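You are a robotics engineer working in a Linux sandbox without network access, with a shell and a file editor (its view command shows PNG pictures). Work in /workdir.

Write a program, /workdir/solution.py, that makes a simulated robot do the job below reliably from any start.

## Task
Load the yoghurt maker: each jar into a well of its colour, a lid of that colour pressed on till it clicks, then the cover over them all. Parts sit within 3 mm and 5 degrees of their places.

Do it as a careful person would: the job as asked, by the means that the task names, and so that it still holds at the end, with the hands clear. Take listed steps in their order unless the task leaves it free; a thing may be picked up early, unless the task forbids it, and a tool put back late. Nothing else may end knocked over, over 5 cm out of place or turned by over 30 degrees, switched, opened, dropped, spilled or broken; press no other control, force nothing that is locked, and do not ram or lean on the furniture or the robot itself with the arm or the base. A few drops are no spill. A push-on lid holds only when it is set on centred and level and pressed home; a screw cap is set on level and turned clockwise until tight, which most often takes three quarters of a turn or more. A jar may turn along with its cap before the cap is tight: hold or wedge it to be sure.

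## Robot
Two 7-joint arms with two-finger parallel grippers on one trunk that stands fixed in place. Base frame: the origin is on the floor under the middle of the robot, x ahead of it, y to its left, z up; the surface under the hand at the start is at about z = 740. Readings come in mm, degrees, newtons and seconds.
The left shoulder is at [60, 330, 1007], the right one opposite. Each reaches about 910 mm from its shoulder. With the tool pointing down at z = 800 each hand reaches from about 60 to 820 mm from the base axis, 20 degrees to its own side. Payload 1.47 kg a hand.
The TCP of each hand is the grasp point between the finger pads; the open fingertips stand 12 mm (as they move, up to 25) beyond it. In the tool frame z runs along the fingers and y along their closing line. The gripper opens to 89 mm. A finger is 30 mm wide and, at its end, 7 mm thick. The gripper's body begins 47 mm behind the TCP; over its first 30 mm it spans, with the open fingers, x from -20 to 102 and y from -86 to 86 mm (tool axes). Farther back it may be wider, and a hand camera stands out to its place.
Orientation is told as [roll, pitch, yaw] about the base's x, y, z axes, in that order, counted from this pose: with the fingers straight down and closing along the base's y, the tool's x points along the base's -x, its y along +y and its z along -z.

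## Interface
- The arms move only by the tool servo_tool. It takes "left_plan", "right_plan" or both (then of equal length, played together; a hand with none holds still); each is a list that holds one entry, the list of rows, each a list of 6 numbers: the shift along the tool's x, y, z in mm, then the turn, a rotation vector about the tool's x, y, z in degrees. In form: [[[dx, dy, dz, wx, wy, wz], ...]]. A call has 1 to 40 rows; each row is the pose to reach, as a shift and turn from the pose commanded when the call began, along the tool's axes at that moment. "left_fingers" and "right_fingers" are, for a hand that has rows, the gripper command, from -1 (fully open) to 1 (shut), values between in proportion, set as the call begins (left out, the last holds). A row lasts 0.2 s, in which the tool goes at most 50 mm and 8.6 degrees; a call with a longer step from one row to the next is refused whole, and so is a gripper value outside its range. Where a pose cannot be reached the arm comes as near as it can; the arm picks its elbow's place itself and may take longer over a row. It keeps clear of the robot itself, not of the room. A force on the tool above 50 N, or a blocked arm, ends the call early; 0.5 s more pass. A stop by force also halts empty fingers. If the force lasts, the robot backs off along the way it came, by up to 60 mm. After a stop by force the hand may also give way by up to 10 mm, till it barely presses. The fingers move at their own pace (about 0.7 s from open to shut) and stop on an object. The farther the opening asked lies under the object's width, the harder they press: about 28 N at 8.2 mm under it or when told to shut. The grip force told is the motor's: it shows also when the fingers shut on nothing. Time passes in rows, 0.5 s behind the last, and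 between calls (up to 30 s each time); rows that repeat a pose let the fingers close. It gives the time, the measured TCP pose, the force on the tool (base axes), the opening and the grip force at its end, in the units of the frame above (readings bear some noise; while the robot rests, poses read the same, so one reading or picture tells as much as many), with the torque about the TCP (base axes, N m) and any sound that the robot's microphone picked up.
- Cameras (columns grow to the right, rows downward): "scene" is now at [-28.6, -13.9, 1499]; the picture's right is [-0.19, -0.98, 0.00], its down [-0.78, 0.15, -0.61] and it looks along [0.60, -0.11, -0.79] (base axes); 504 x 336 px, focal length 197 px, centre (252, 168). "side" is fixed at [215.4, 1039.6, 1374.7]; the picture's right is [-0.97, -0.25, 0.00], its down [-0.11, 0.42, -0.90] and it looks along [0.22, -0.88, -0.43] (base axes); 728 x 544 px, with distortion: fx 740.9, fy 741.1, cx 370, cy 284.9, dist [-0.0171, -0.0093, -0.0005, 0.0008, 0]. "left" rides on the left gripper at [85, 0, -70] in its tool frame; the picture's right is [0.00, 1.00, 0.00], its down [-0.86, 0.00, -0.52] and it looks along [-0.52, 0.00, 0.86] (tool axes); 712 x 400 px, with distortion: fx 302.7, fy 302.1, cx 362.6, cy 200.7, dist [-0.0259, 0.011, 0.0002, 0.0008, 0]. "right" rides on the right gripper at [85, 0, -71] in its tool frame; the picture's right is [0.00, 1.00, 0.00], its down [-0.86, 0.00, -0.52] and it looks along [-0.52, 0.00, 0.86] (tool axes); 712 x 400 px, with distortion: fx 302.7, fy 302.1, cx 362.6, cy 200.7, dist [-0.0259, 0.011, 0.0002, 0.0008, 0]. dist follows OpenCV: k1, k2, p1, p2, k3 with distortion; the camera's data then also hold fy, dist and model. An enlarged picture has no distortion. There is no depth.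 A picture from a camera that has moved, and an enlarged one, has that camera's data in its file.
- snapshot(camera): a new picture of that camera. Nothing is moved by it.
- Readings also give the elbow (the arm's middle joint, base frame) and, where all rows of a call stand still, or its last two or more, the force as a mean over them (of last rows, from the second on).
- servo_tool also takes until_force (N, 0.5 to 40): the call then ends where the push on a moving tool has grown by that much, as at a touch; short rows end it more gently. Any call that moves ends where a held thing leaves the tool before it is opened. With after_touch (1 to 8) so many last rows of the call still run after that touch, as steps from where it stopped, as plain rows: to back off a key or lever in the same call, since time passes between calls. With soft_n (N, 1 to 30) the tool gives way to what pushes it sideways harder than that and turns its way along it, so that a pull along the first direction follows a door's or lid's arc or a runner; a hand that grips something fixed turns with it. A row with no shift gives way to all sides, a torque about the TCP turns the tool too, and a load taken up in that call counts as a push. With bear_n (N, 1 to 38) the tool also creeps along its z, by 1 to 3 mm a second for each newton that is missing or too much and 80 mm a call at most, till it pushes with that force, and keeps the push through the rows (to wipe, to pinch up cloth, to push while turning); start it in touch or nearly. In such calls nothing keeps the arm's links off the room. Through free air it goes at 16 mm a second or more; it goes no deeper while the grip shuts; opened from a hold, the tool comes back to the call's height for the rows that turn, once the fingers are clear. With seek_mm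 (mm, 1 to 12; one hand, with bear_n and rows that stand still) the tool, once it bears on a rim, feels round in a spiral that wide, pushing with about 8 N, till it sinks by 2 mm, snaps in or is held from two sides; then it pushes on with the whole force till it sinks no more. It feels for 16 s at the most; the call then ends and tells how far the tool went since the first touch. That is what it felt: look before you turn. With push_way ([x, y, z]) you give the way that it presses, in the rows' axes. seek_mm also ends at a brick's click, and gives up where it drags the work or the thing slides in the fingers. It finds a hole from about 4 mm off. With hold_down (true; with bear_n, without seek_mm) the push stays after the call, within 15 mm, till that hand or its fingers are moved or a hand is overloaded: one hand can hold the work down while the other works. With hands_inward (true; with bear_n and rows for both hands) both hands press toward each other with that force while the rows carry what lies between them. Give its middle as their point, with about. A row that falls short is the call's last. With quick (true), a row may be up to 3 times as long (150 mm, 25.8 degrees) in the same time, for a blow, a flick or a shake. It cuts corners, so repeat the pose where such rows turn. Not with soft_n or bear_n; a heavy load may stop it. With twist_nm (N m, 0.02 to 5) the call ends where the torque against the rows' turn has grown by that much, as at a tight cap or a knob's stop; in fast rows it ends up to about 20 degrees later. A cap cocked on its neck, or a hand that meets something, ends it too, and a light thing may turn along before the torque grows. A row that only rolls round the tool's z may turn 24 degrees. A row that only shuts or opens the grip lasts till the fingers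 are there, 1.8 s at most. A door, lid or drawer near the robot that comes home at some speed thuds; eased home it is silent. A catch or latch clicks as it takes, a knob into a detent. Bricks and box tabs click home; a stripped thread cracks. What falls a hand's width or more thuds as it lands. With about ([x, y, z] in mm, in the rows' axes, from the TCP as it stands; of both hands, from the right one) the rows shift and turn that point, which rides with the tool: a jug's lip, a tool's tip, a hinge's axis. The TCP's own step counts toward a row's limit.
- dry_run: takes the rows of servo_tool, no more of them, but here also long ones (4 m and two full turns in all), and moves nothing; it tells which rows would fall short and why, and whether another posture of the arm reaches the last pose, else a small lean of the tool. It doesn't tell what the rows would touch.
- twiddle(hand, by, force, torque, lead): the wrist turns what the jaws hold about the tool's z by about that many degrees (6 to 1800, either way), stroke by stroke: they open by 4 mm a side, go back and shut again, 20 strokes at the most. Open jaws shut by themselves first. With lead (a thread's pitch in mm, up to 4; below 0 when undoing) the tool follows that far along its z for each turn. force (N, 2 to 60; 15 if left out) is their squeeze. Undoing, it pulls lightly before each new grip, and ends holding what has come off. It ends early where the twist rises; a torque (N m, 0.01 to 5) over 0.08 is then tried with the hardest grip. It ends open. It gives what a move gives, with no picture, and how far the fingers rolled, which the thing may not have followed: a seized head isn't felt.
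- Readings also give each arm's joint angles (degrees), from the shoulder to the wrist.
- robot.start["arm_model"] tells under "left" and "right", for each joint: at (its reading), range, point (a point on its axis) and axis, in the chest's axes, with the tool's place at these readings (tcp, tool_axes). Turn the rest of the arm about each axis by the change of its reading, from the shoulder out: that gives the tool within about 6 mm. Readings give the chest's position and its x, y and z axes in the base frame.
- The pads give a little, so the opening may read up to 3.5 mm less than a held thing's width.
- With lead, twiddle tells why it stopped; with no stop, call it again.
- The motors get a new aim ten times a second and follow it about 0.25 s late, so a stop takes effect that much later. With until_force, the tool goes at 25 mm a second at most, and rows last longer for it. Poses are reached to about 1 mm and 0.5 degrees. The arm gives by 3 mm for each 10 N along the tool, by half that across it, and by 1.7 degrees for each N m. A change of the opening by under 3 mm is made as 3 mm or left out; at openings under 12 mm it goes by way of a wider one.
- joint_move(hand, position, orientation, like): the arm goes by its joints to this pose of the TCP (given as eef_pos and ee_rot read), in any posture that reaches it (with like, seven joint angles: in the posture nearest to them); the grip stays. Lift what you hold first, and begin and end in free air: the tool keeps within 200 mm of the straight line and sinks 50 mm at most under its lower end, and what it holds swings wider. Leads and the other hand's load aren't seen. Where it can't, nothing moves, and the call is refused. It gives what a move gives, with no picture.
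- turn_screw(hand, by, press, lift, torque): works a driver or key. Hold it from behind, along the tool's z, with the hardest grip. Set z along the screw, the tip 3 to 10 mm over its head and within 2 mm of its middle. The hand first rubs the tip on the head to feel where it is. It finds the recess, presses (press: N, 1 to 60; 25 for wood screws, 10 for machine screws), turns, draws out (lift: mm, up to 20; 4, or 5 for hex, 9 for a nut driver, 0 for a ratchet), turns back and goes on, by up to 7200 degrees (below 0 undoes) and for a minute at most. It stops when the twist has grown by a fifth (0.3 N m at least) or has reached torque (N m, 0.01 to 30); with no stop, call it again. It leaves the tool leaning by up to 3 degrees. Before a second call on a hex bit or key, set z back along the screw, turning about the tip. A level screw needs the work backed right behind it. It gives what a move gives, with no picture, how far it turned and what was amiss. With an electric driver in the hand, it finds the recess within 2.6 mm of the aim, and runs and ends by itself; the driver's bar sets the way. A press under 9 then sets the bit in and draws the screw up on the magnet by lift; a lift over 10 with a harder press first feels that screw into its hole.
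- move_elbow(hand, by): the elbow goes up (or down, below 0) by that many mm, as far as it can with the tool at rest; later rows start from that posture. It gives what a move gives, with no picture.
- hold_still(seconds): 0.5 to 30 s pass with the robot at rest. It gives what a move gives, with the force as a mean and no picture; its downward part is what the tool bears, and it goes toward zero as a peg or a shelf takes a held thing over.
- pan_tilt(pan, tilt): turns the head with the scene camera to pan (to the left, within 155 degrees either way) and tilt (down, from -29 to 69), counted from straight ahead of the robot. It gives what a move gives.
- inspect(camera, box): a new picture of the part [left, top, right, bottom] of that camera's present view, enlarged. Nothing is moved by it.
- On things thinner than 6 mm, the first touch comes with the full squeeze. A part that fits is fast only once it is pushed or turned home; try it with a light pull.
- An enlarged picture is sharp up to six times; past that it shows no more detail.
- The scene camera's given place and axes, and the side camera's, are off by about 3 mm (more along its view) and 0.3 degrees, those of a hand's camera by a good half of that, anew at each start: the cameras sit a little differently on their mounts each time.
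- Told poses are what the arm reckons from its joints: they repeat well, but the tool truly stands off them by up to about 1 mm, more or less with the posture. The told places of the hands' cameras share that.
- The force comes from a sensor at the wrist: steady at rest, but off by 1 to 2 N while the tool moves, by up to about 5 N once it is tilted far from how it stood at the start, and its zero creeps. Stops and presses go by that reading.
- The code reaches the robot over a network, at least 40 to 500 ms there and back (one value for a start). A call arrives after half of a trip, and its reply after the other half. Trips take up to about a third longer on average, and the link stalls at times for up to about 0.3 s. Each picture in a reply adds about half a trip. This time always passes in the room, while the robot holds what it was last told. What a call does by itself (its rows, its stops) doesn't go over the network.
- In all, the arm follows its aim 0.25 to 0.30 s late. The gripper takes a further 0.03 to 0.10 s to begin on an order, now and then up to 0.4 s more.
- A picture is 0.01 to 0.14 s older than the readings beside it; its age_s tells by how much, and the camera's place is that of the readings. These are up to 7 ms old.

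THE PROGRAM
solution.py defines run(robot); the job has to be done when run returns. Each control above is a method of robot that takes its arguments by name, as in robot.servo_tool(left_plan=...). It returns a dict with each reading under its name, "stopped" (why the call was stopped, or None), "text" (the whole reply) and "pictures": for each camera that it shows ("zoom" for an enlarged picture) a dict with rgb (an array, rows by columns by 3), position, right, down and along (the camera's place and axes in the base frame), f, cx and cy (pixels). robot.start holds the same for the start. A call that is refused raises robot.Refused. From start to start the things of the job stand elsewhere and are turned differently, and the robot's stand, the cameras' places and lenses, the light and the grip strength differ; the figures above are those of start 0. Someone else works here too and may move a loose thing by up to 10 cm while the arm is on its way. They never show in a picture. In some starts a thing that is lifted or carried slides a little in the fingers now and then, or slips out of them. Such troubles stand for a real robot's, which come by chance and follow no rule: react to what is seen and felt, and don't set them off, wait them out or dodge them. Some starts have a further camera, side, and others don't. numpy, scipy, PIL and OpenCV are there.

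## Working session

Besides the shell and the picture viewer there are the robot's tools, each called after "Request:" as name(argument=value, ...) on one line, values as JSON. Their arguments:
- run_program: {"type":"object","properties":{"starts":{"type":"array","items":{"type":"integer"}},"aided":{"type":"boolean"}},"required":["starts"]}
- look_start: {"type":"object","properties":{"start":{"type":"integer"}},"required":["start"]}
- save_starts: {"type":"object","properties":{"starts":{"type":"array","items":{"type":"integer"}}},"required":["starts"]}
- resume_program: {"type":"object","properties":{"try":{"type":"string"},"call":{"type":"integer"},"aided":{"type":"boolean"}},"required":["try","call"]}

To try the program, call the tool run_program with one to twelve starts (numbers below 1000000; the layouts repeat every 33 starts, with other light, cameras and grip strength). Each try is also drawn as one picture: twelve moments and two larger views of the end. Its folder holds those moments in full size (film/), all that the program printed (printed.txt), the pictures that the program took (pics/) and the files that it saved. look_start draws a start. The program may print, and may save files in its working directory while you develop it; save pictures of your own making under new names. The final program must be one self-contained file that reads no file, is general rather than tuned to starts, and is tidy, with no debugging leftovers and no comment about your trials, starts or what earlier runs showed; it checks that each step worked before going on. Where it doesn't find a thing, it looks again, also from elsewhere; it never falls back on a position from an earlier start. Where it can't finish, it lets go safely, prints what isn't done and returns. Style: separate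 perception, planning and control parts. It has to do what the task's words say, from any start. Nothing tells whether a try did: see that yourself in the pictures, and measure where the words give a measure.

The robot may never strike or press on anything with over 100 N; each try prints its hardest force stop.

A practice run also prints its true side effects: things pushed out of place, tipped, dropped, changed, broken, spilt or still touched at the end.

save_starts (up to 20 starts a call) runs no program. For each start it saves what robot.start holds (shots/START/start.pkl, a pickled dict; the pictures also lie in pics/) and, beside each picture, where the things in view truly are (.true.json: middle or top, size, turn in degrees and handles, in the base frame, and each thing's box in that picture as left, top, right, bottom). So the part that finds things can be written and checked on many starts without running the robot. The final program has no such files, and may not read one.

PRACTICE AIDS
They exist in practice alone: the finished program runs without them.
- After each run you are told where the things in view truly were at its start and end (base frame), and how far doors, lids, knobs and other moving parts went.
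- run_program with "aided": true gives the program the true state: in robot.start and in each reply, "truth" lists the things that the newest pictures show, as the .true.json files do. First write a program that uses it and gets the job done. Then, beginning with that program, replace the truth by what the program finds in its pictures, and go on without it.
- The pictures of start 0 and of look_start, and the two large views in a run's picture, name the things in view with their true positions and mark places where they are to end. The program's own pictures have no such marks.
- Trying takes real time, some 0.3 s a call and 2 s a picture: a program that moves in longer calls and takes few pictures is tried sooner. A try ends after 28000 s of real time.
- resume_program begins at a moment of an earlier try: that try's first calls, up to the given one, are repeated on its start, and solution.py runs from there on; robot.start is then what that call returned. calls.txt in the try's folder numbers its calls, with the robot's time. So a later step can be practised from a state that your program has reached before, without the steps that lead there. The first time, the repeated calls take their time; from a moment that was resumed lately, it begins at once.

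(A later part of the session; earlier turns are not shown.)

View /tmp/two.png

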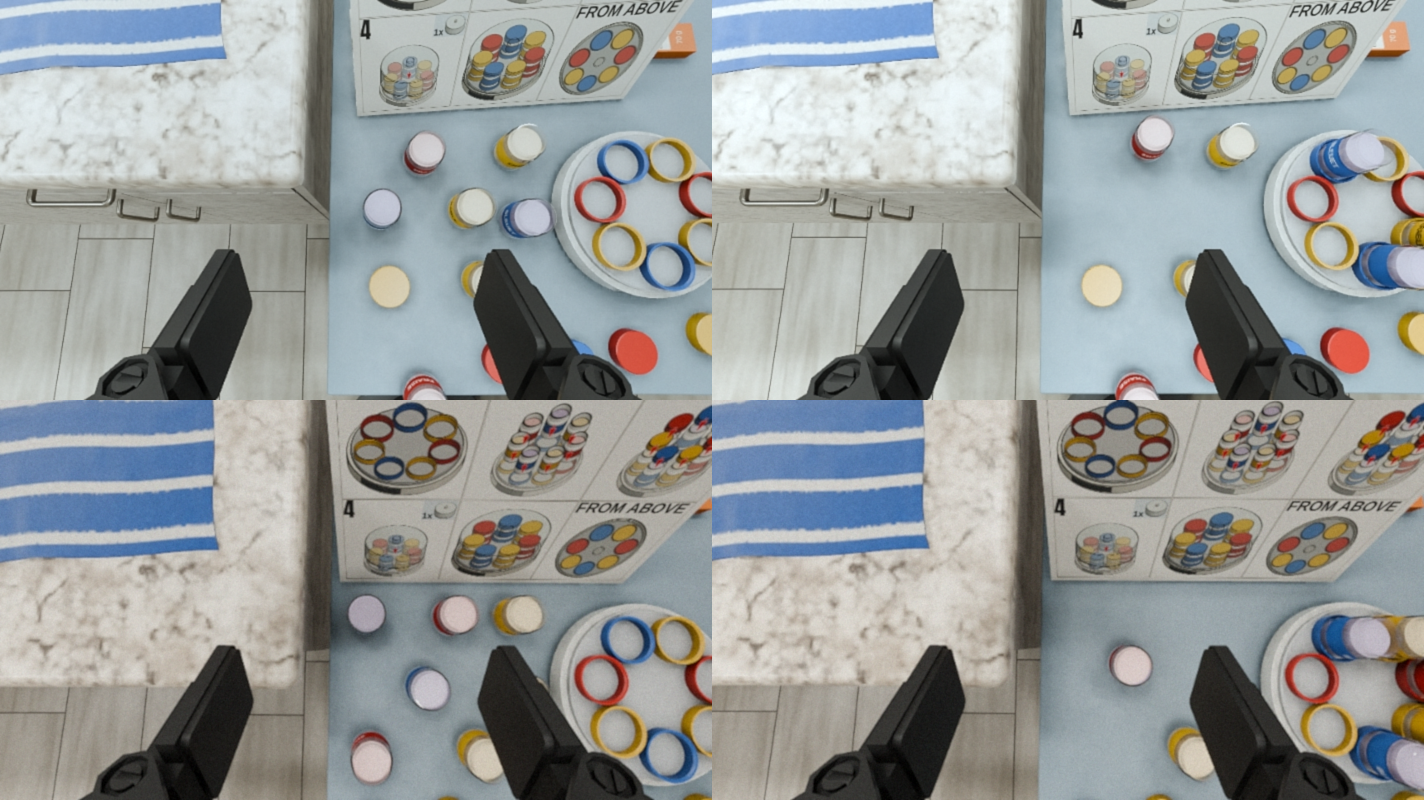

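Request:
run_program(starts=[91,92,93,94,95,96,97,98,132,133,134,135], aided=false)

```text
start 91: the program ran to its end; ended at 822 s after 460 calls; force stops 0; side effects: none; picture: runs/026_start91/film.png
truly, at the start (base frame, mm): yoghurt maker middle [682.0, -47.0, 765.0], turned -88.0 degrees; blueberry yoghurt jar middle [676.0, 272.0, 772.0], turned 6.0 degrees; maple yoghurt jar middle [515.0, 235.0, 772.0], turned 4.0 degrees; strawberry yoghurt jar middle [597.0, 296.0, 772.0], turned -86.0 degrees; maple yoghurt jar middle [756.0, 136.0, 772.0], turned 169.0 degrees; blueberry yoghurt jar middle [516.0, 308.0, 772.0], turned -172.0 degrees; strawberry yoghurt jar middle [668.0, 125.0, 772.0], turned -86.0 degrees; maple yoghurt jar middle [582.0, 154.0, 772.0], turned -135.0 degrees; yoghurt maker cover middle [684.0, -319.0, 796.0], turned -96.0 degrees; blue jar lid middle [481.0, 45.0, 747.0], turned -91.0 degrees; yellow jar lid middle [512.0, -205.0, 747.0], turned 3.0 degrees; red jar lid middle [506.0, -45.0, 747.0], turned 4.0 degrees; yellow jar lid middle [773.0, 250.0, 747.0], turned 94.0 degrees; blue jar lid middle [495.0, -354.0, 747.0], turned -60.0 degrees; red jar lid middle [474.0, 155.0, 747.0], turned -15.0 degrees; yellow jar lid middle [497.0, -122.0, 747.0], turned 5.0 degrees
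truly, at the end (base frame, mm): yoghurt maker middle [683.0, -47.0, 765.0], turned -88.0 degrees; blueberry yoghurt jar middle [749.0, -12.0, 810.0], turned -45.0 degrees; maple yoghurt jar middle [751.0, -76.0, 810.0], turned -27.0 degrees; strawberry yoghurt jar middle [697.0, 26.0, 810.0], turned -107.0 degrees; maple yoghurt jar middle [639.0, -108.0, 810.0], turned 148.0 degrees; blueberry yoghurt jar middle [608.0, -51.0, 810.0], turned 111.0 degrees; strawberry yoghurt jar middle [703.0, -119.0, 810.0], turned -99.0 degrees; maple yoghurt jar middle [635.0, 10.0, 810.0], turned -136.0 degrees; yoghurt maker cover middle [683.0, -48.0, 826.0], turned -73.0 degrees; blue jar lid middle [749.0, -12.0, 839.0], turned -119.0 degrees; yellow jar lid middle [635.0, 10.0, 839.0], turned 17.0 degrees; red jar lid middle [703.0, -119.0, 839.0], turned -15.0 degrees; yellow jar lid middle [639.0, -108.0, 839.0], turned 63.0 degrees; blue jar lid middle [608.0, -51.0, 839.0], turned 51.0 degrees; red jar lid middle [697.0, 26.0, 839.0], turned -17.0 degrees; yellow jar lid middle [751.0, -76.0, 839.0], turned 24.0 degrees

start 92: the program ran to its end; ended at 746 s after 447 calls; force stops 0; side effects: none; picture: runs/026_start92/film.png
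truly, at the start (base frame, mm): yoghurt maker middle [630.0, -190.0, 765.0], turned -90.0 degrees; blueberry yoghurt jar middle [593.0, 75.0, 772.0], turned 17.0 degrees; maple yoghurt jar middle [695.0, -27.0, 772.0], turned 0.0 degrees; strawberry yoghurt jar middle [488.0, 162.0, 772.0], turned -144.0 degrees; maple yoghurt jar middle [582.0, -17.0, 772.0], turned -59.0 degrees; blueberry yoghurt jar middle [725.0, 165.0, 772.0], turned 1.0 degrees; strawberry yoghurt jar middle [723.0, 83.0, 772.0], turned -116.0 degrees; maple yoghurt jar middle [622.0, 164.0, 772.0], turned 69.0 degrees; yoghurt maker cover middle [728.0, -480.0, 796.0], turned -88.0 degrees; blue jar lid middle [451.0, -106.0, 747.0], turned -1.0 degrees; yellow jar lid middle [518.0, -391.0, 747.0], turned 15.0 degrees; red jar lid middle [460.0, -187.0, 747.0], turned 12.0 degrees; yellow jar lid middle [447.0, 76.0, 747.0], turned -93.0 degrees; blue jar lid middle [474.0, -501.0, 747.0], turned 8.0 degrees; red jar lid middle [484.0, -16.0, 747.0], turned 35.0 degrees; yellow jar lid middle [465.0, -277.0, 747.0], turned -9.0 degrees
truly, at the end (base frame, mm): yoghurt maker middle [630.0, -190.0, 765.0], turned -90.0 degrees; blueberry yoghurt jar middle [699.0, -157.0, 810.0], turned 34.0 degrees; maple yoghurt jar middle [584.0, -131.0, 810.0], turned 5.0 degrees; strawberry yoghurt jar middle [648.0, -264.0, 810.0], turned 173.0 degrees; maple yoghurt jar middle [583.0, -248.0, 810.0], turned -81.0 degrees; blueberry yoghurt jar middle [555.0, -191.0, 810.0], turned -86.0 degrees; strawberry yoghurt jar middle [646.0, -117.0, 810.0], turned -153.0 degrees; maple yoghurt jar middle [698.0, -222.0, 810.0], turned 46.0 degrees; yoghurt maker cover middle [631.0, -190.0, 826.0],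 turned -61.0 degrees; blue jar lid middle [555.0, -191.0, 839.0], turned -24.0 degrees; yellow jar lid middle [583.0, -248.0, 839.0], turned -4.0 degrees; red jar lid middle [648.0, -264.0, 839.0], turned -22.0 degrees; yellow jar lid middle [584.0, -131.0, 839.0], turned -113.0 degrees; blue jar lid middle [699.0, -157.0, 839.0], turned -24.0 degrees; red jar lid middle [646.0, -117.0, 839.0], turned -8.0 degrees; yellow jar lid middle [698.0, -222.0, 839.0], turned 53.0 degrees

start 93: the program ran to its end; ended at 878 s after 481 calls; force stops 0; side effects: none; picture: runs/026_start93/film.png
truly, at the start (base frame, mm): yoghurt maker middle [633.0, -35.0, 765.0], turned -92.0 degrees; blueberry yoghurt jar middle [636.0, 221.0, 772.0], turned -117.0 degrees; maple yoghurt jar middle [443.0, 247.0, 772.0], turned 105.0 degrees; strawberry yoghurt jar middle [612.0, 303.0, 772.0], turned 11.0 degrees; maple yoghurt jar middle [545.0, 135.0, 772.0], turned -109.0 degrees; blueberry yoghurt jar middle [744.0, 311.0, 772.0], turned -80.0 degrees; strawberry yoghurt jar middle [732.0, 139.0, 772.0], turned -48.0 degrees; maple yoghurt jar middle [554.0, 219.0, 772.0], turned -101.0 degrees; yoghurt maker cover middle [676.0, -309.0, 796.0], turned -88.0 degrees; blue jar lid middle [531.0, 321.0, 747.0], turned 101.0 degrees; yellow jar lid middle [437.0, -242.0, 747.0], turned 1.0 degrees; red jar lid middle [431.0, -23.0, 747.0], turned 13.0 degrees; yellow jar lid middle [451.0, 140.0, 747.0], turned 124.0 degrees; blue jar lid middle [481.0, -335.0, 747.0], turned 82.0 degrees; red jar lid middle [639.0, 135.0, 747.0], turned -94.0 degrees; yellow jar lid middle [450.0, -141.0, 747.0], turned -93.0 degrees
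truly, at the end (base frame, mm): yoghurt maker middle [633.0, -35.0, 765.0], turned -92.0 degrees; blueberry yoghurt jar middle [559.0, -33.0, 810.0], turned -144.0 degrees; maple yoghurt jar middle [700.0, -70.0, 810.0], turned 101.0 degrees; strawberry yoghurt jar middle [652.0, 37.0, 810.0], turned -12.0 degrees; maple yoghurt jar middle [588.0, 25.0, 810.0], turned -119.0 degrees; blueberry yoghurt jar middle [702.0, -5.0, 810.0], turned -141.0 degrees; strawberry yoghurt jar middle [648.0, -109.0, 810.0], turned -69.0 degrees; maple yoghurt jar middle [585.0, -93.0, 810.0], turned -121.0 degrees; yoghurt maker cover middle [634.0, -35.0, 826.0], turned -62.0 degrees; blue jar lid middle [702.0, -5.0, 839.0], turned 49.0 degrees; yellow jar lid middle [588.0, 25.0, 839.0], turned 21.0 degrees; red jar lid middle [648.0, -109.0, 839.0], turned -9.0 degrees; yellow jar lid middle [585.0, -93.0, 839.0], turned 112.0 degrees; blue jar lid middle [559.0, -33.0, 839.0], turned -166.0 degrees; red jar lid middle [652.0, 37.0, 839.0], turned -72.0 degrees; yellow jar lid middle [700.0, -70.0, 839.0], turned -66.0 degrees
Setback: the blue jar is no longer where it was

start 94: the program ran to its end; ended at 842 s after 447 calls; force stops 0; side effects: none; picture: runs/026_start94/film.png
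truly, at the start (base frame, mm): yoghurt maker middle [587.0, -199.0, 765.0], turned -88.0 degrees; blueberry yoghurt jar middle [670.0, 98.0, 772.0], turned 49.0 degrees; maple yoghurt jar middle [617.0, -6.0, 772.0], turned -72.0 degrees; strawberry yoghurt jar middle [556.0, 172.0, 772.0], turned 179.0 degrees; maple yoghurt jar middle [526.0, -24.0, 772.0], turned 95.0 degrees; blueberry yoghurt jar middle [674.0, 178.0, 772.0], turned -86.0 degrees; strawberry yoghurt jar middle [553.0, 95.0, 772.0], turned -58.0 degrees; maple yoghurt jar middle [445.0, 152.0, 772.0], turned 84.0 degrees; yoghurt maker cover middle [636.0, -463.0, 796.0], turned -91.0 degrees; blue jar lid middle [404.0, -114.0, 747.0], turned -2.0 degrees; yellow jar lid middle [406.0, -350.0, 747.0], turned -135.0 degrees; red jar lid middle [412.0, -190.0, 747.0], turned 0.0 degrees; yellow jar lid middle [399.0, 70.0, 747.0], turned 1.0 degrees; blue jar lid middle [458.0, -447.0, 747.0], turned -163.0 degrees; red jar lid middle [393.0, -21.0, 747.0], turned 171.0 degrees; yellow jar lid middle [384.0, -263.0, 747.0], turned 179.0 degrees
truly, at the end (base frame, mm): yoghurt maker middle [587.0, -199.0, 765.0], turned -88.0 degrees; blueberry yoghurt jar middle [513.0, -202.0, 810.0], turned 25.0 degrees; maple yoghurt jar middle [543.0, -260.0, 810.0], turned -94.0 degrees; strawberry yoghurt jar middle [602.0, -126.0, 810.0], turned 151.0 degrees; maple yoghurt jar middle [657.0, -230.0, 810.0], turned 70.0 degrees; blueberry yoghurt jar middle [655.0, -165.0, 810.0], turned 168.0 degrees; strawberry yoghurt jar middle [608.0, -272.0, 810.0], turned -94.0 degrees; maple yoghurt jar middle [540.0, -143.0, 810.0], turned 66.0 degrees; yoghurt maker cover middle [588.0, -199.0, 826.0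], turned -64.0 degrees; blue jar lid middle [513.0, -202.0, 839.0], turned -24.0 degrees; yellow jar lid middle [543.0, -260.0, 839.0], turned -153.0 degrees; red jar lid middle [602.0, -126.0, 839.0], turned -36.0 degrees; yellow jar lid middle [540.0, -143.0, 839.0], turned -22.0 degrees; blue jar lid middle [655.0, -165.0, 839.0], turned 164.0 degrees; red jar lid middle [608.0, -272.0, 839.0], turned 134.0 degrees; yellow jar lid middle [657.0, -230.0, 839.0], turned -138.0 degrees

start 95: the program ran to its end; ended at 890 s after 476 calls; force stops 0; side effects: none; picture: runs/026_start95/film.png
truly, at the start (base frame, mm): yoghurt maker middle [630.0, -140.0, 765.0], turned -90.0 degrees; blueberry yoghurt jar middle [631.0, 126.0, 772.0], turned -108.0 degrees; maple yoghurt jar middle [688.0, 39.0, 772.0], turned 59.0 degrees; strawberry yoghurt jar middle [521.0, 258.0, 772.0], turned -111.0 degrees; maple yoghurt jar middle [605.0, 32.0, 772.0], turned -77.0 degrees; blueberry yoghurt jar middle [734.0, 207.0, 772.0], turned 89.0 degrees; strawberry yoghurt jar middle [720.0, 125.0, 772.0], turned -73.0 degrees; maple yoghurt jar middle [508.0, 117.0, 772.0], turned -94.0 degrees; yoghurt maker cover middle [703.0, -437.0, 796.0], turned -159.0 degrees; blue jar lid middle [447.0, -54.0, 747.0], turned -87.0 degrees; yellow jar lid middle [450.0, -356.0, 747.0], turned -162.0 degrees; red jar lid middle [449.0, -141.0, 747.0], turned -107.0 degrees; yellow jar lid middle [431.0, 228.0, 747.0], turned 59.0 degrees; blue jar lid middle [478.0, -476.0, 747.0], turned -56.0 degrees; red jar lid middle [467.0, 40.0, 747.0], turned 14.0 degrees; yellow jar lid middle [450.0, -252.0, 747.0], turned -9.0 degrees
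truly, at the end (base frame, mm): yoghurt maker middle [630.0, -140.0, 765.0], turned -90.0 degrees; blueberry yoghurt jar middle [698.0, -107.0, 810.0], turned -133.0 degrees; maple yoghurt jar middle [585.0, -199.0, 810.0], turned 43.0 degrees; strawberry yoghurt jar middle [647.0, -212.0, 810.0], turned -152.0 degrees; maple yoghurt jar middle [698.0, -173.0, 810.0], turned -53.0 degrees; blueberry yoghurt jar middle [556.0, -141.0, 810.0], turned 101.0 degrees; strawberry yoghurt jar middle [647.0, -67.0, 810.0], turned -90.0 degrees; maple yoghurt jar middle [584.0, -81.0, 810.0], turned -108.0 degrees; yoghurt maker cover middle [630.0, -139.0, 826.0], turned -131.0 degrees; blue jar lid middle [556.0, -141.0, 839.0], turned -115.0 degrees; yellow jar lid middle [585.0, -199.0, 839.0], turned 172.0 degrees; red jar lid middle [647.0, -212.0, 839.0], turned -127.0 degrees; yellow jar lid middle [698.0, -173.0, 839.0], turned 51.0 degrees; blue jar lid middle [698.0, -107.0, 839.0], turned -88.0 degrees; red jar lid middle [647.0, -67.0, 839.0], turned -25.0 degrees; yellow jar lid middle [584.0, -81.0, 839.0], turned 6.0 degrees
Setback: the blue jar slipped out of the fingers

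start 96: the program ran to its end; ended at 857 s after 449 calls; force stops 0; side effects: none; picture: runs/026_start96/film.png
truly, at the start (base frame, mm): yoghurt maker middle [730.0, -90.0, 765.0], turned -90.0 degrees; blueberry yoghurt jar middle [708.0, 267.0, 772.0], turned -93.0 degrees; maple yoghurt jar middle [819.0, 258.0, 772.0], turned -71.0 degrees; strawberry yoghurt jar middle [623.0, 262.0, 772.0], turned 65.0 degrees; maple yoghurt jar middle [653.0, 89.0, 772.0], turned -109.0 degrees; blueberry yoghurt jar middle [717.0, 178.0, 772.0], turned 153.0 degrees; strawberry yoghurt jar middle [814.0, 142.0, 772.0], turned 16.0 degrees; maple yoghurt jar middle [541.0, 228.0, 772.0], turned 87.0 degrees; yoghurt maker cover middle [881.0, -384.0, 796.0], turned 2.0 degrees; blue jar lid middle [545.0, -2.0, 747.0], turned -98.0 degrees; yellow jar lid middle [692.0, -453.0, 747.0], turned -132.0 degrees; red jar lid middle [557.0, -128.0, 747.0], turned 11.0 degrees; yellow jar lid middle [632.0, 174.0, 747.0], turned -88.0 degrees; blue jar lid middle [532.0, -312.0, 747.0], turned -58.0 degrees; red jar lid middle [560.0, 85.0, 747.0], turned 24.0 degrees; yellow jar lid middle [706.0, -292.0, 747.0], turned 174.0 degrees
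truly, at the end (base frame, mm): yoghurt maker middle [730.0, -90.0, 765.0], turned -90.0 degrees; blueberry yoghurt jar middle [656.0, -90.0, 810.0], turned -123.0 degrees; maple yoghurt jar middle [684.0, -149.0, 810.0], turned -134.0 degrees; strawberry yoghurt jar middle [748.0, -163.0, 810.0], turned 32.0 degrees; maple yoghurt jar middle [684.0, -31.0, 810.0], turned -104.0 degrees; blueberry yoghurt jar middle [798.0, -57.0, 810.0], turned 135.0 degrees; strawberry yoghurt jar middle [748.0, -17.0, 810.0], turned 3.0 degrees; maple yoghurt jar middle [799.0, -123.0, 810.0], turned 92.0 degrees; yoghurt maker cover middle [731.0, -90.0, 826.0], turned 26.0 degrees; blue jar lid middle [656.0, -90.0, 839.0], turned -56.0 degrees; yellow jar lid middle [684.0, -31.0, 839.0], turned -98.0 degrees; red jar lid middle [748.0, -17.0, 839.0], turned -12.0 degrees; yellow jar lid middle [799.0, -123.0, 839.0], turned -74.0 degrees; blue jar lid middle [798.0, -57.0, 839.0], turned -42.0 degrees; red jar lid middle [748.0, -163.0, 839.0], turned -1.0 degrees; yellow jar lid middle [684.0, -149.0, 839.0], turned 137.0 degrees

start 97: the program ran to its end; ended at 807 s after 477 calls; force stops 0; side effects: none; picture: runs/026_start97/film.png
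truly, at the start (base frame, mm): yoghurt maker middle [630.0, -240.0, 765.0], turned -90.0 degrees; blueberry yoghurt jar middle [726.0, -64.0, 772.0], turned -85.0 degrees; maple yoghurt jar middle [644.0, -21.0, 772.0], turned 104.0 degrees; strawberry yoghurt jar middle [646.0, 110.0, 772.0], turned 8.0 degrees; maple yoghurt jar middle [422.0, -27.0, 772.0], turned 78.0 degrees; blueberry yoghurt jar middle [468.0, 159.0, 772.0], turned 84.0 degrees; strawberry yoghurt jar middle [743.0, 23.0, 772.0], turned 52.0 degrees; maple yoghurt jar middle [538.0, 73.0, 772.0], turned -84.0 degrees; yoghurt maker cover middle [667.0, -540.0, 796.0], turned 149.0 degrees; blue jar lid middle [443.0, -162.0, 747.0], turned -1.0 degrees; yellow jar lid middle [448.0, -411.0, 747.0], turned 1.0 degrees; red jar lid middle [449.0, -253.0, 747.0], turned -1.0 degrees; yellow jar lid middle [448.0, 78.0, 747.0], turned -79.0 degrees; blue jar lid middle [443.0, -533.0, 747.0], turned -12.0 degrees; red jar lid middle [512.0, -49.0, 747.0], turned -54.0 degrees; yellow jar lid middle [438.0, -327.0, 747.0], turned 6.0 degrees
truly, at the end (base frame, mm): yoghurt maker middle [630.0, -240.0, 765.0], turned -90.0 degrees; blueberry yoghurt jar middle [556.0, -240.0, 810.0], turned -97.0 degrees; maple yoghurt jar middle [584.0, -299.0, 810.0], turned 45.0 degrees; strawberry yoghurt jar middle [648.0, -167.0, 810.0], turned -9.0 degrees; maple yoghurt jar middle [699.0, -272.0, 810.0], turned 40.0 degrees; blueberry yoghurt jar middle [699.0, -207.0, 810.0], turned 20.0 degrees; strawberry yoghurt jar middle [647.0, -313.0, 810.0], turned 27.0 degrees; maple yoghurt jar middle [584.0, -181.0, 810.0], turned -93.0 degrees; yoghurt maker cover middle [631.0, -240.0, 826.0], turned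 177.0 degrees; blue jar lid middle [556.0, -240.0, 839.0], turned 51.0 degrees; yellow jar lid middle [699.0, -272.0, 839.0], turned 62.0 degrees; red jar lid middle [648.0, -167.0, 839.0], turned -37.0 degrees; yellow jar lid middle [584.0, -181.0, 839.0], turned -100.0 degrees; blue jar lid middle [699.0, -207.0, 839.0], turned -38.0 degrees; red jar lid middle [647.0, -313.0, 839.0], turned -84.0 degrees; yellow jar lid middle [584.0, -299.0, 839.0], turned -20.0 degrees
Setback: the blue jar slipped out of the fingers

start 98: the program ran to its end; ended at 865 s after 466 calls; force stops 0; side effects: none; picture: runs/026_start98/film.png
truly, at the start (base frame, mm): yoghurt maker middle [680.0, -190.0, 765.0], turned -90.0 degrees; blueberry yoghurt jar middle [696.0, 80.0, 772.0], turned 134.0 degrees; maple yoghurt jar middle [788.0, -1.0, 772.0], turned 134.0 degrees; strawberry yoghurt jar middle [525.0, 174.0, 772.0], turned 68.0 degrees; maple yoghurt jar middle [595.0, -6.0, 772.0], turned -106.0 degrees; blueberry yoghurt jar middle [772.0, 207.0, 772.0], turned 167.0 degrees; strawberry yoghurt jar middle [785.0, 102.0, 772.0], turned -112.0 degrees; maple yoghurt jar middle [588.0, 78.0, 772.0], turned -108.0 degrees; yoghurt maker cover middle [744.0, -489.0, 796.0], turned 150.0 degrees; blue jar lid middle [493.0, -94.0, 747.0], turned -8.0 degrees; yellow jar lid middle [506.0, -411.0, 747.0], turned 91.0 degrees; red jar lid middle [498.0, -198.0, 747.0], turned 8.0 degrees; yellow jar lid middle [493.0, 77.0, 747.0], turned -2.0 degrees; blue jar lid middle [538.0, -521.0, 747.0], turned -99.0 degrees; red jar lid middle [492.0, -2.0, 747.0], turned -87.0 degrees; yellow jar lid middle [501.0, -296.0, 747.0], turned 13.0 degrees
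truly, at the end (base frame, mm): yoghurt maker middle [680.0, -190.0, 765.0], turned -90.0 degrees; blueberry yoghurt jar middle [748.0, -157.0, 810.0], turned 116.0 degrees; maple yoghurt jar middle [748.0, -223.0, 810.0], turned 174.0 degrees; strawberry yoghurt jar middle [698.0, -263.0, 810.0], turned 24.0 degrees; maple yoghurt jar middle [633.0, -248.0, 810.0], turned -164.0 degrees; blueberry yoghurt jar middle [606.0, -189.0, 810.0], turned 44.0 degrees; strawberry yoghurt jar middle [697.0, -117.0, 810.0], turned -139.0 degrees; maple yoghurt jar middle [634.0, -131.0, 810.0], turned -127.0 degrees; yoghurt maker cover middle [681.0, -190.0, 826.0], turned 176.0 degrees; blue jar lid middle [606.0, -189.0, 839.0], turned 38.0 degrees; yellow jar lid middle [633.0, -248.0, 839.0], turned 74.0 degrees; red jar lid middle [697.0, -117.0, 839.0], turned -25.0 degrees; yellow jar lid middle [748.0, -223.0, 839.0], turned 9.0 degrees; blue jar lid middle [748.0, -157.0, 839.0], turned -129.0 degrees; red jar lid middle [698.0, -263.0, 839.0], turned -118.0 degrees; yellow jar lid middle [634.0, -131.0, 839.0], turned 34.0 degrees

start 132: the program ran to its end; ended at 1022 s after 472 calls; force stops 0; side effects: none; picture: runs/026_start132/film.png
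truly, at the start (base frame, mm): yoghurt maker middle [580.0, -152.0, 765.0], turned -92.0 degrees; blueberry yoghurt jar middle [576.0, 103.0, 772.0], turned -176.0 degrees; maple yoghurt jar middle [581.0, 24.0, 772.0], turned -68.0 degrees; strawberry yoghurt jar middle [429.0, 230.0, 772.0], turned 46.0 degrees; maple yoghurt jar middle [486.0, 18.0, 772.0], turned -95.0 degrees; blueberry yoghurt jar middle [682.0, 220.0, 772.0], turned -104.0 degrees; strawberry yoghurt jar middle [683.0, 25.0, 772.0], turned -53.0 degrees; maple yoghurt jar middle [492.0, 103.0, 772.0], turned -107.0 degrees; yoghurt maker cover middle [584.0, -417.0, 796.0], turned -85.0 degrees; blue jar lid middle [591.0, 191.0, 747.0], turned -133.0 degrees; yellow jar lid middle [400.0, -309.0, 747.0], turned 141.0 degrees; red jar lid middle [369.0, -70.0, 747.0], turned -16.0 degrees; yellow jar lid middle [403.0, 147.0, 747.0], turned -177.0 degrees; blue jar lid middle [407.0, -490.0, 747.0], turned 114.0 degrees; red jar lid middle [402.0, 16.0, 747.0], turned 5.0 degrees; yellow jar lid middle [401.0, -221.0, 747.0], turned 171.0 degrees
truly, at the end (base frame, mm): yoghurt maker middle [581.0, -152.0, 765.0], turned -92.0 degrees; blueberry yoghurt jar middle [650.0, -122.0, 810.0], turned -161.0 degrees; maple yoghurt jar middle [532.0, -209.0, 810.0], turned -88.0 degrees; strawberry yoghurt jar middle [595.0, -227.0, 810.0], turned 1.0 degrees; maple yoghurt jar middle [537.0, -91.0, 810.0], turned -108.0 degrees; blueberry yoghurt jar middle [506.0, -150.0, 810.0], turned -56.0 degrees; strawberry yoghurt jar middle [601.0, -81.0, 810.0], turned -64.0 degrees; maple yoghurt jar middle [648.0, -188.0, 810.0], turned -138.0 degrees; yoghurt maker cover middle [582.0, -152.0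, 826.0], turned -57.0 degrees; blue jar lid middle [506.0, -150.0, 839.0], turned 164.0 degrees; yellow jar lid middle [648.0, -188.0, 839.0], turned -174.0 degrees; red jar lid middle [595.0, -227.0, 839.0], turned -45.0 degrees; yellow jar lid middle [537.0, -91.0, 839.0], turned 151.0 degrees; blue jar lid middle [651.0, -122.0, 839.0], turned 87.0 degrees; red jar lid middle [601.0, -81.0, 839.0], turned 15.0 degrees; yellow jar lid middle [532.0, -209.0, 839.0], turned 128.0 degrees
Setback: the yellow lid is no longer where it was

start 133: the program ran to its end; ended at 1003 s after 553 calls; force stops 0; side effects: none; picture: runs/026_start133/film.png
truly, at the start (base frame, mm): yoghurt maker middle [630.0, -90.0, 765.0], turned -90.0 degrees; blueberry yoghurt jar middle [461.0, 277.0, 772.0], turned 166.0 degrees; maple yoghurt jar middle [714.0, 90.0, 772.0], turned -75.0 degrees; strawberry yoghurt jar middle [550.0, 244.0, 772.0], turned -154.0 degrees; maple yoghurt jar middle [559.0, 73.0, 772.0], turned -2.0 degrees; blueberry yoghurt jar middle [645.0, 272.0, 772.0], turned 89.0 degrees; strawberry yoghurt jar middle [627.0, 160.0, 772.0], turned 19.0 degrees; maple yoghurt jar middle [531.0, 162.0, 772.0], turned -171.0 degrees; yoghurt maker cover middle [695.0, -384.0, 796.0], turned 33.0 degrees; blue jar lid middle [443.0, -11.0, 747.0], turned -13.0 degrees; yellow jar lid middle [470.0, -279.0, 747.0], turned 11.0 degrees; red jar lid middle [446.0, -90.0, 747.0], turned 4.0 degrees; yellow jar lid middle [414.0, 185.0, 747.0], turned 24.0 degrees; blue jar lid middle [463.0, -442.0, 747.0], turned 16.0 degrees; red jar lid middle [464.0, 74.0, 747.0], turned 178.0 degrees; yellow jar lid middle [463.0, -196.0, 747.0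], turned -12.0 degrees
truly, at the end (base frame, mm): yoghurt maker middle [630.0, -90.0, 765.0], turned -90.0 degrees; blueberry yoghurt jar middle [699.0, -58.0, 810.0], turned 132.0 degrees; maple yoghurt jar middle [583.0, -149.0, 810.0], turned -98.0 degrees; strawberry yoghurt jar middle [648.0, -16.0, 810.0], turned -175.0 degrees; maple yoghurt jar middle [699.0, -123.0, 810.0], turned 12.0 degrees; blueberry yoghurt jar middle [556.0, -90.0, 810.0], turned -94.0 degrees; strawberry yoghurt jar middle [647.0, -163.0, 810.0], turned -6.0 degrees; maple yoghurt jar middle [584.0, -31.0, 810.0], turned 176.0 degrees; yoghurt maker cover middle [631.0, -90.0, 826.0], turned 61.0 degrees; blue jar lid middle [699.0, -58.0, 839.0], turned -13.0 degrees; yellow jar lid middle [584.0, -32.0, 839.0], turned 38.0 degrees; red jar lid middle [647.0, -163.0, 839.0], turned -13.0 degrees; yellow jar lid middle [699.0, -123.0, 839.0], turned 22.0 degrees; blue jar lid middle [556.0, -90.0, 839.0], turned 108.0 degrees; red jar lid middle [648.0, -16.0, 839.0], turned 136.0 degrees; yellow jar lid middle [583.0, -149.0, 839.0], turned -2.0 degrees
Setback: the blue jar slipped out of the fingers
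Setback: the blue jar is no longer where it was

start 134: the program ran to its end; ended at 715 s after 444 calls; force stops 0; side effects: none; picture: runs/026_start134/film.png
truly, at the start (base frame, mm): yoghurt maker middle [639.0, -189.0, 765.0], turned -90.0 degrees; blueberry yoghurt jar middle [449.0, 146.0, 772.0], turned -6.0 degrees; maple yoghurt jar middle [731.0, -11.0, 772.0], turned -16.0 degrees; strawberry yoghurt jar middle [522.0, 176.0, 772.0], turned 99.0 degrees; maple yoghurt jar middle [631.0, -28.0, 772.0], turned -88.0 degrees; blueberry yoghurt jar middle [717.0, 181.0, 772.0], turned 106.0 degrees; strawberry yoghurt jar middle [641.0, 79.0, 772.0], turned 163.0 degrees; maple yoghurt jar middle [639.0, 165.0, 772.0], turned 96.0 degrees; yoghurt maker cover middle [690.0, -459.0, 796.0], turned -81.0 degrees; blue jar lid middle [440.0, -51.0, 747.0], turned 1.0 degrees; yellow jar lid middle [456.0, -404.0, 747.0], turned 103.0 degrees; red jar lid middle [449.0, -177.0, 747.0], turned -24.0 degrees; yellow jar lid middle [536.0, 82.0, 747.0], turned -152.0 degrees; blue jar lid middle [474.0, -516.0, 747.0], turned -109.0 degrees; red jar lid middle [524.0, -16.0, 747.0], turned -141.0 degrees; yellow jar lid middle [442.0, -288.0, 747.0], turned 3.0 degrees
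truly, at the end (base frame, mm): yoghurt maker middle [639.0, -189.0, 765.0], turned -90.0 degrees; blueberry yoghurt jar middle [565.0, -188.0, 810.0], turned -27.0 degrees; maple yoghurt jar middle [708.0, -222.0, 810.0], turned 33.0 degrees; strawberry yoghurt jar middle [656.0, -116.0, 810.0], turned 71.0 degrees; maple yoghurt jar middle [593.0, -247.0, 810.0], turned 178.0 degrees; blueberry yoghurt jar middle [708.0, -157.0, 810.0], turned 27.0 degrees; strawberry yoghurt jar middle [655.0, -263.0, 810.0], turned 135.0 degrees; maple yoghurt jar middle [593.0, -130.0, 810.0], turned 41.0 degrees; yoghurt maker cover middle [639.0, -189.0, 826.0], turned -55.0 degrees; blue jar lid middle [565.0, -188.0, 839.0], turned 45.0 degrees; yellow jar lid middle [593.0, -247.0, 839.0], turned 88.0 degrees; red jar lid middle [656.0, -116.0, 839.0], turned -45.0 degrees; yellow jar lid middle [593.0, -130.0, 839.0], turned -168.0 degrees; blue jar lid middle [708.0, -157.0, 839.0], turned -133.0 degrees; red jar lid middle [655.0, -263.0, 839.0], turned -169.0 degrees; yellow jar lid middle [708.0, -222.0, 839.0], turned 46.0 degrees

start 135: the program ran to its end; ended at 805 s after 453 calls; force stops 0; side effects: none; picture: runs/026_start135/film.png
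truly, at the start (base frame, mm): yoghurt maker middle [573.0, -242.0, 765.0], turned -90.0 degrees; blueberry yoghurt jar middle [647.0, -61.0, 772.0], turned -132.0 degrees; maple yoghurt jar middle [517.0, 66.0, 772.0], turned 97.0 degrees; strawberry yoghurt jar middle [469.0, 171.0, 772.0], turned -60.0 degrees; maple yoghurt jar middle [382.0, 100.0, 772.0], turned 58.0 degrees; blueberry yoghurt jar middle [656.0, 123.0, 772.0], turned 52.0 degrees; strawberry yoghurt jar middle [654.0, 27.0, 772.0], turned -70.0 degrees; maple yoghurt jar middle [561.0, -18.0, 772.0], turned -76.0 degrees; yoghurt maker cover middle [643.0, -538.0, 796.0], turned 25.0 degrees; blue jar lid middle [402.0, -158.0, 747.0], turned -3.0 degrees; yellow jar lid middle [392.0, -418.0, 747.0], turned -32.0 degrees; red jar lid middle [381.0, -245.0, 747.0], turned -143.0 degrees; yellow jar lid middle [410.0, 19.0, 747.0], turned 1.0 degrees; blue jar lid middle [418.0, -553.0, 747.0], turned -52.0 degrees; red jar lid middle [452.0, -60.0, 747.0], turned 4.0 degrees; yellow jar lid middle [412.0, -325.0, 747.0], turned 0.0 degrees
truly, at the end (base frame, mm): yoghurt maker middle [573.0, -242.0, 765.0], turned -90.0 degrees; blueberry yoghurt jar middle [641.0, -210.0, 810.0], turned -100.0 degrees; maple yoghurt jar middle [527.0, -183.0, 810.0], turned 84.0 degrees; strawberry yoghurt jar middle [590.0, -169.0, 810.0], turned -114.0 degrees; maple yoghurt jar middle [527.0, -301.0, 810.0], turned -27.0 degrees; blueberry yoghurt jar middle [498.0, -242.0, 810.0], turned 20.0 degrees; strawberry yoghurt jar middle [591.0, -315.0, 810.0], turned -99.0 degrees; maple yoghurt jar middle [642.0, -274.0, 810.0], turned -102.0 degrees; yoghurt maker cover middle [574.0, -242.0, 826.0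], turned 53.0 degrees; blue jar lid middle [498.0, -242.0, 839.0], turned -20.0 degrees; yellow jar lid middle [527.0, -183.0, 839.0], turned 11.0 degrees; red jar lid middle [591.0, -315.0, 839.0], turned -171.0 degrees; yellow jar lid middle [527.0, -301.0, 839.0], turned -65.0 degrees; blue jar lid middle [641.0, -210.0, 839.0], turned -68.0 degrees; red jar lid middle [590.0, -169.0, 839.0], turned -30.0 degrees; yellow jar lid middle [642.0, -274.0, 839.0], turned 65.0 degrees
```

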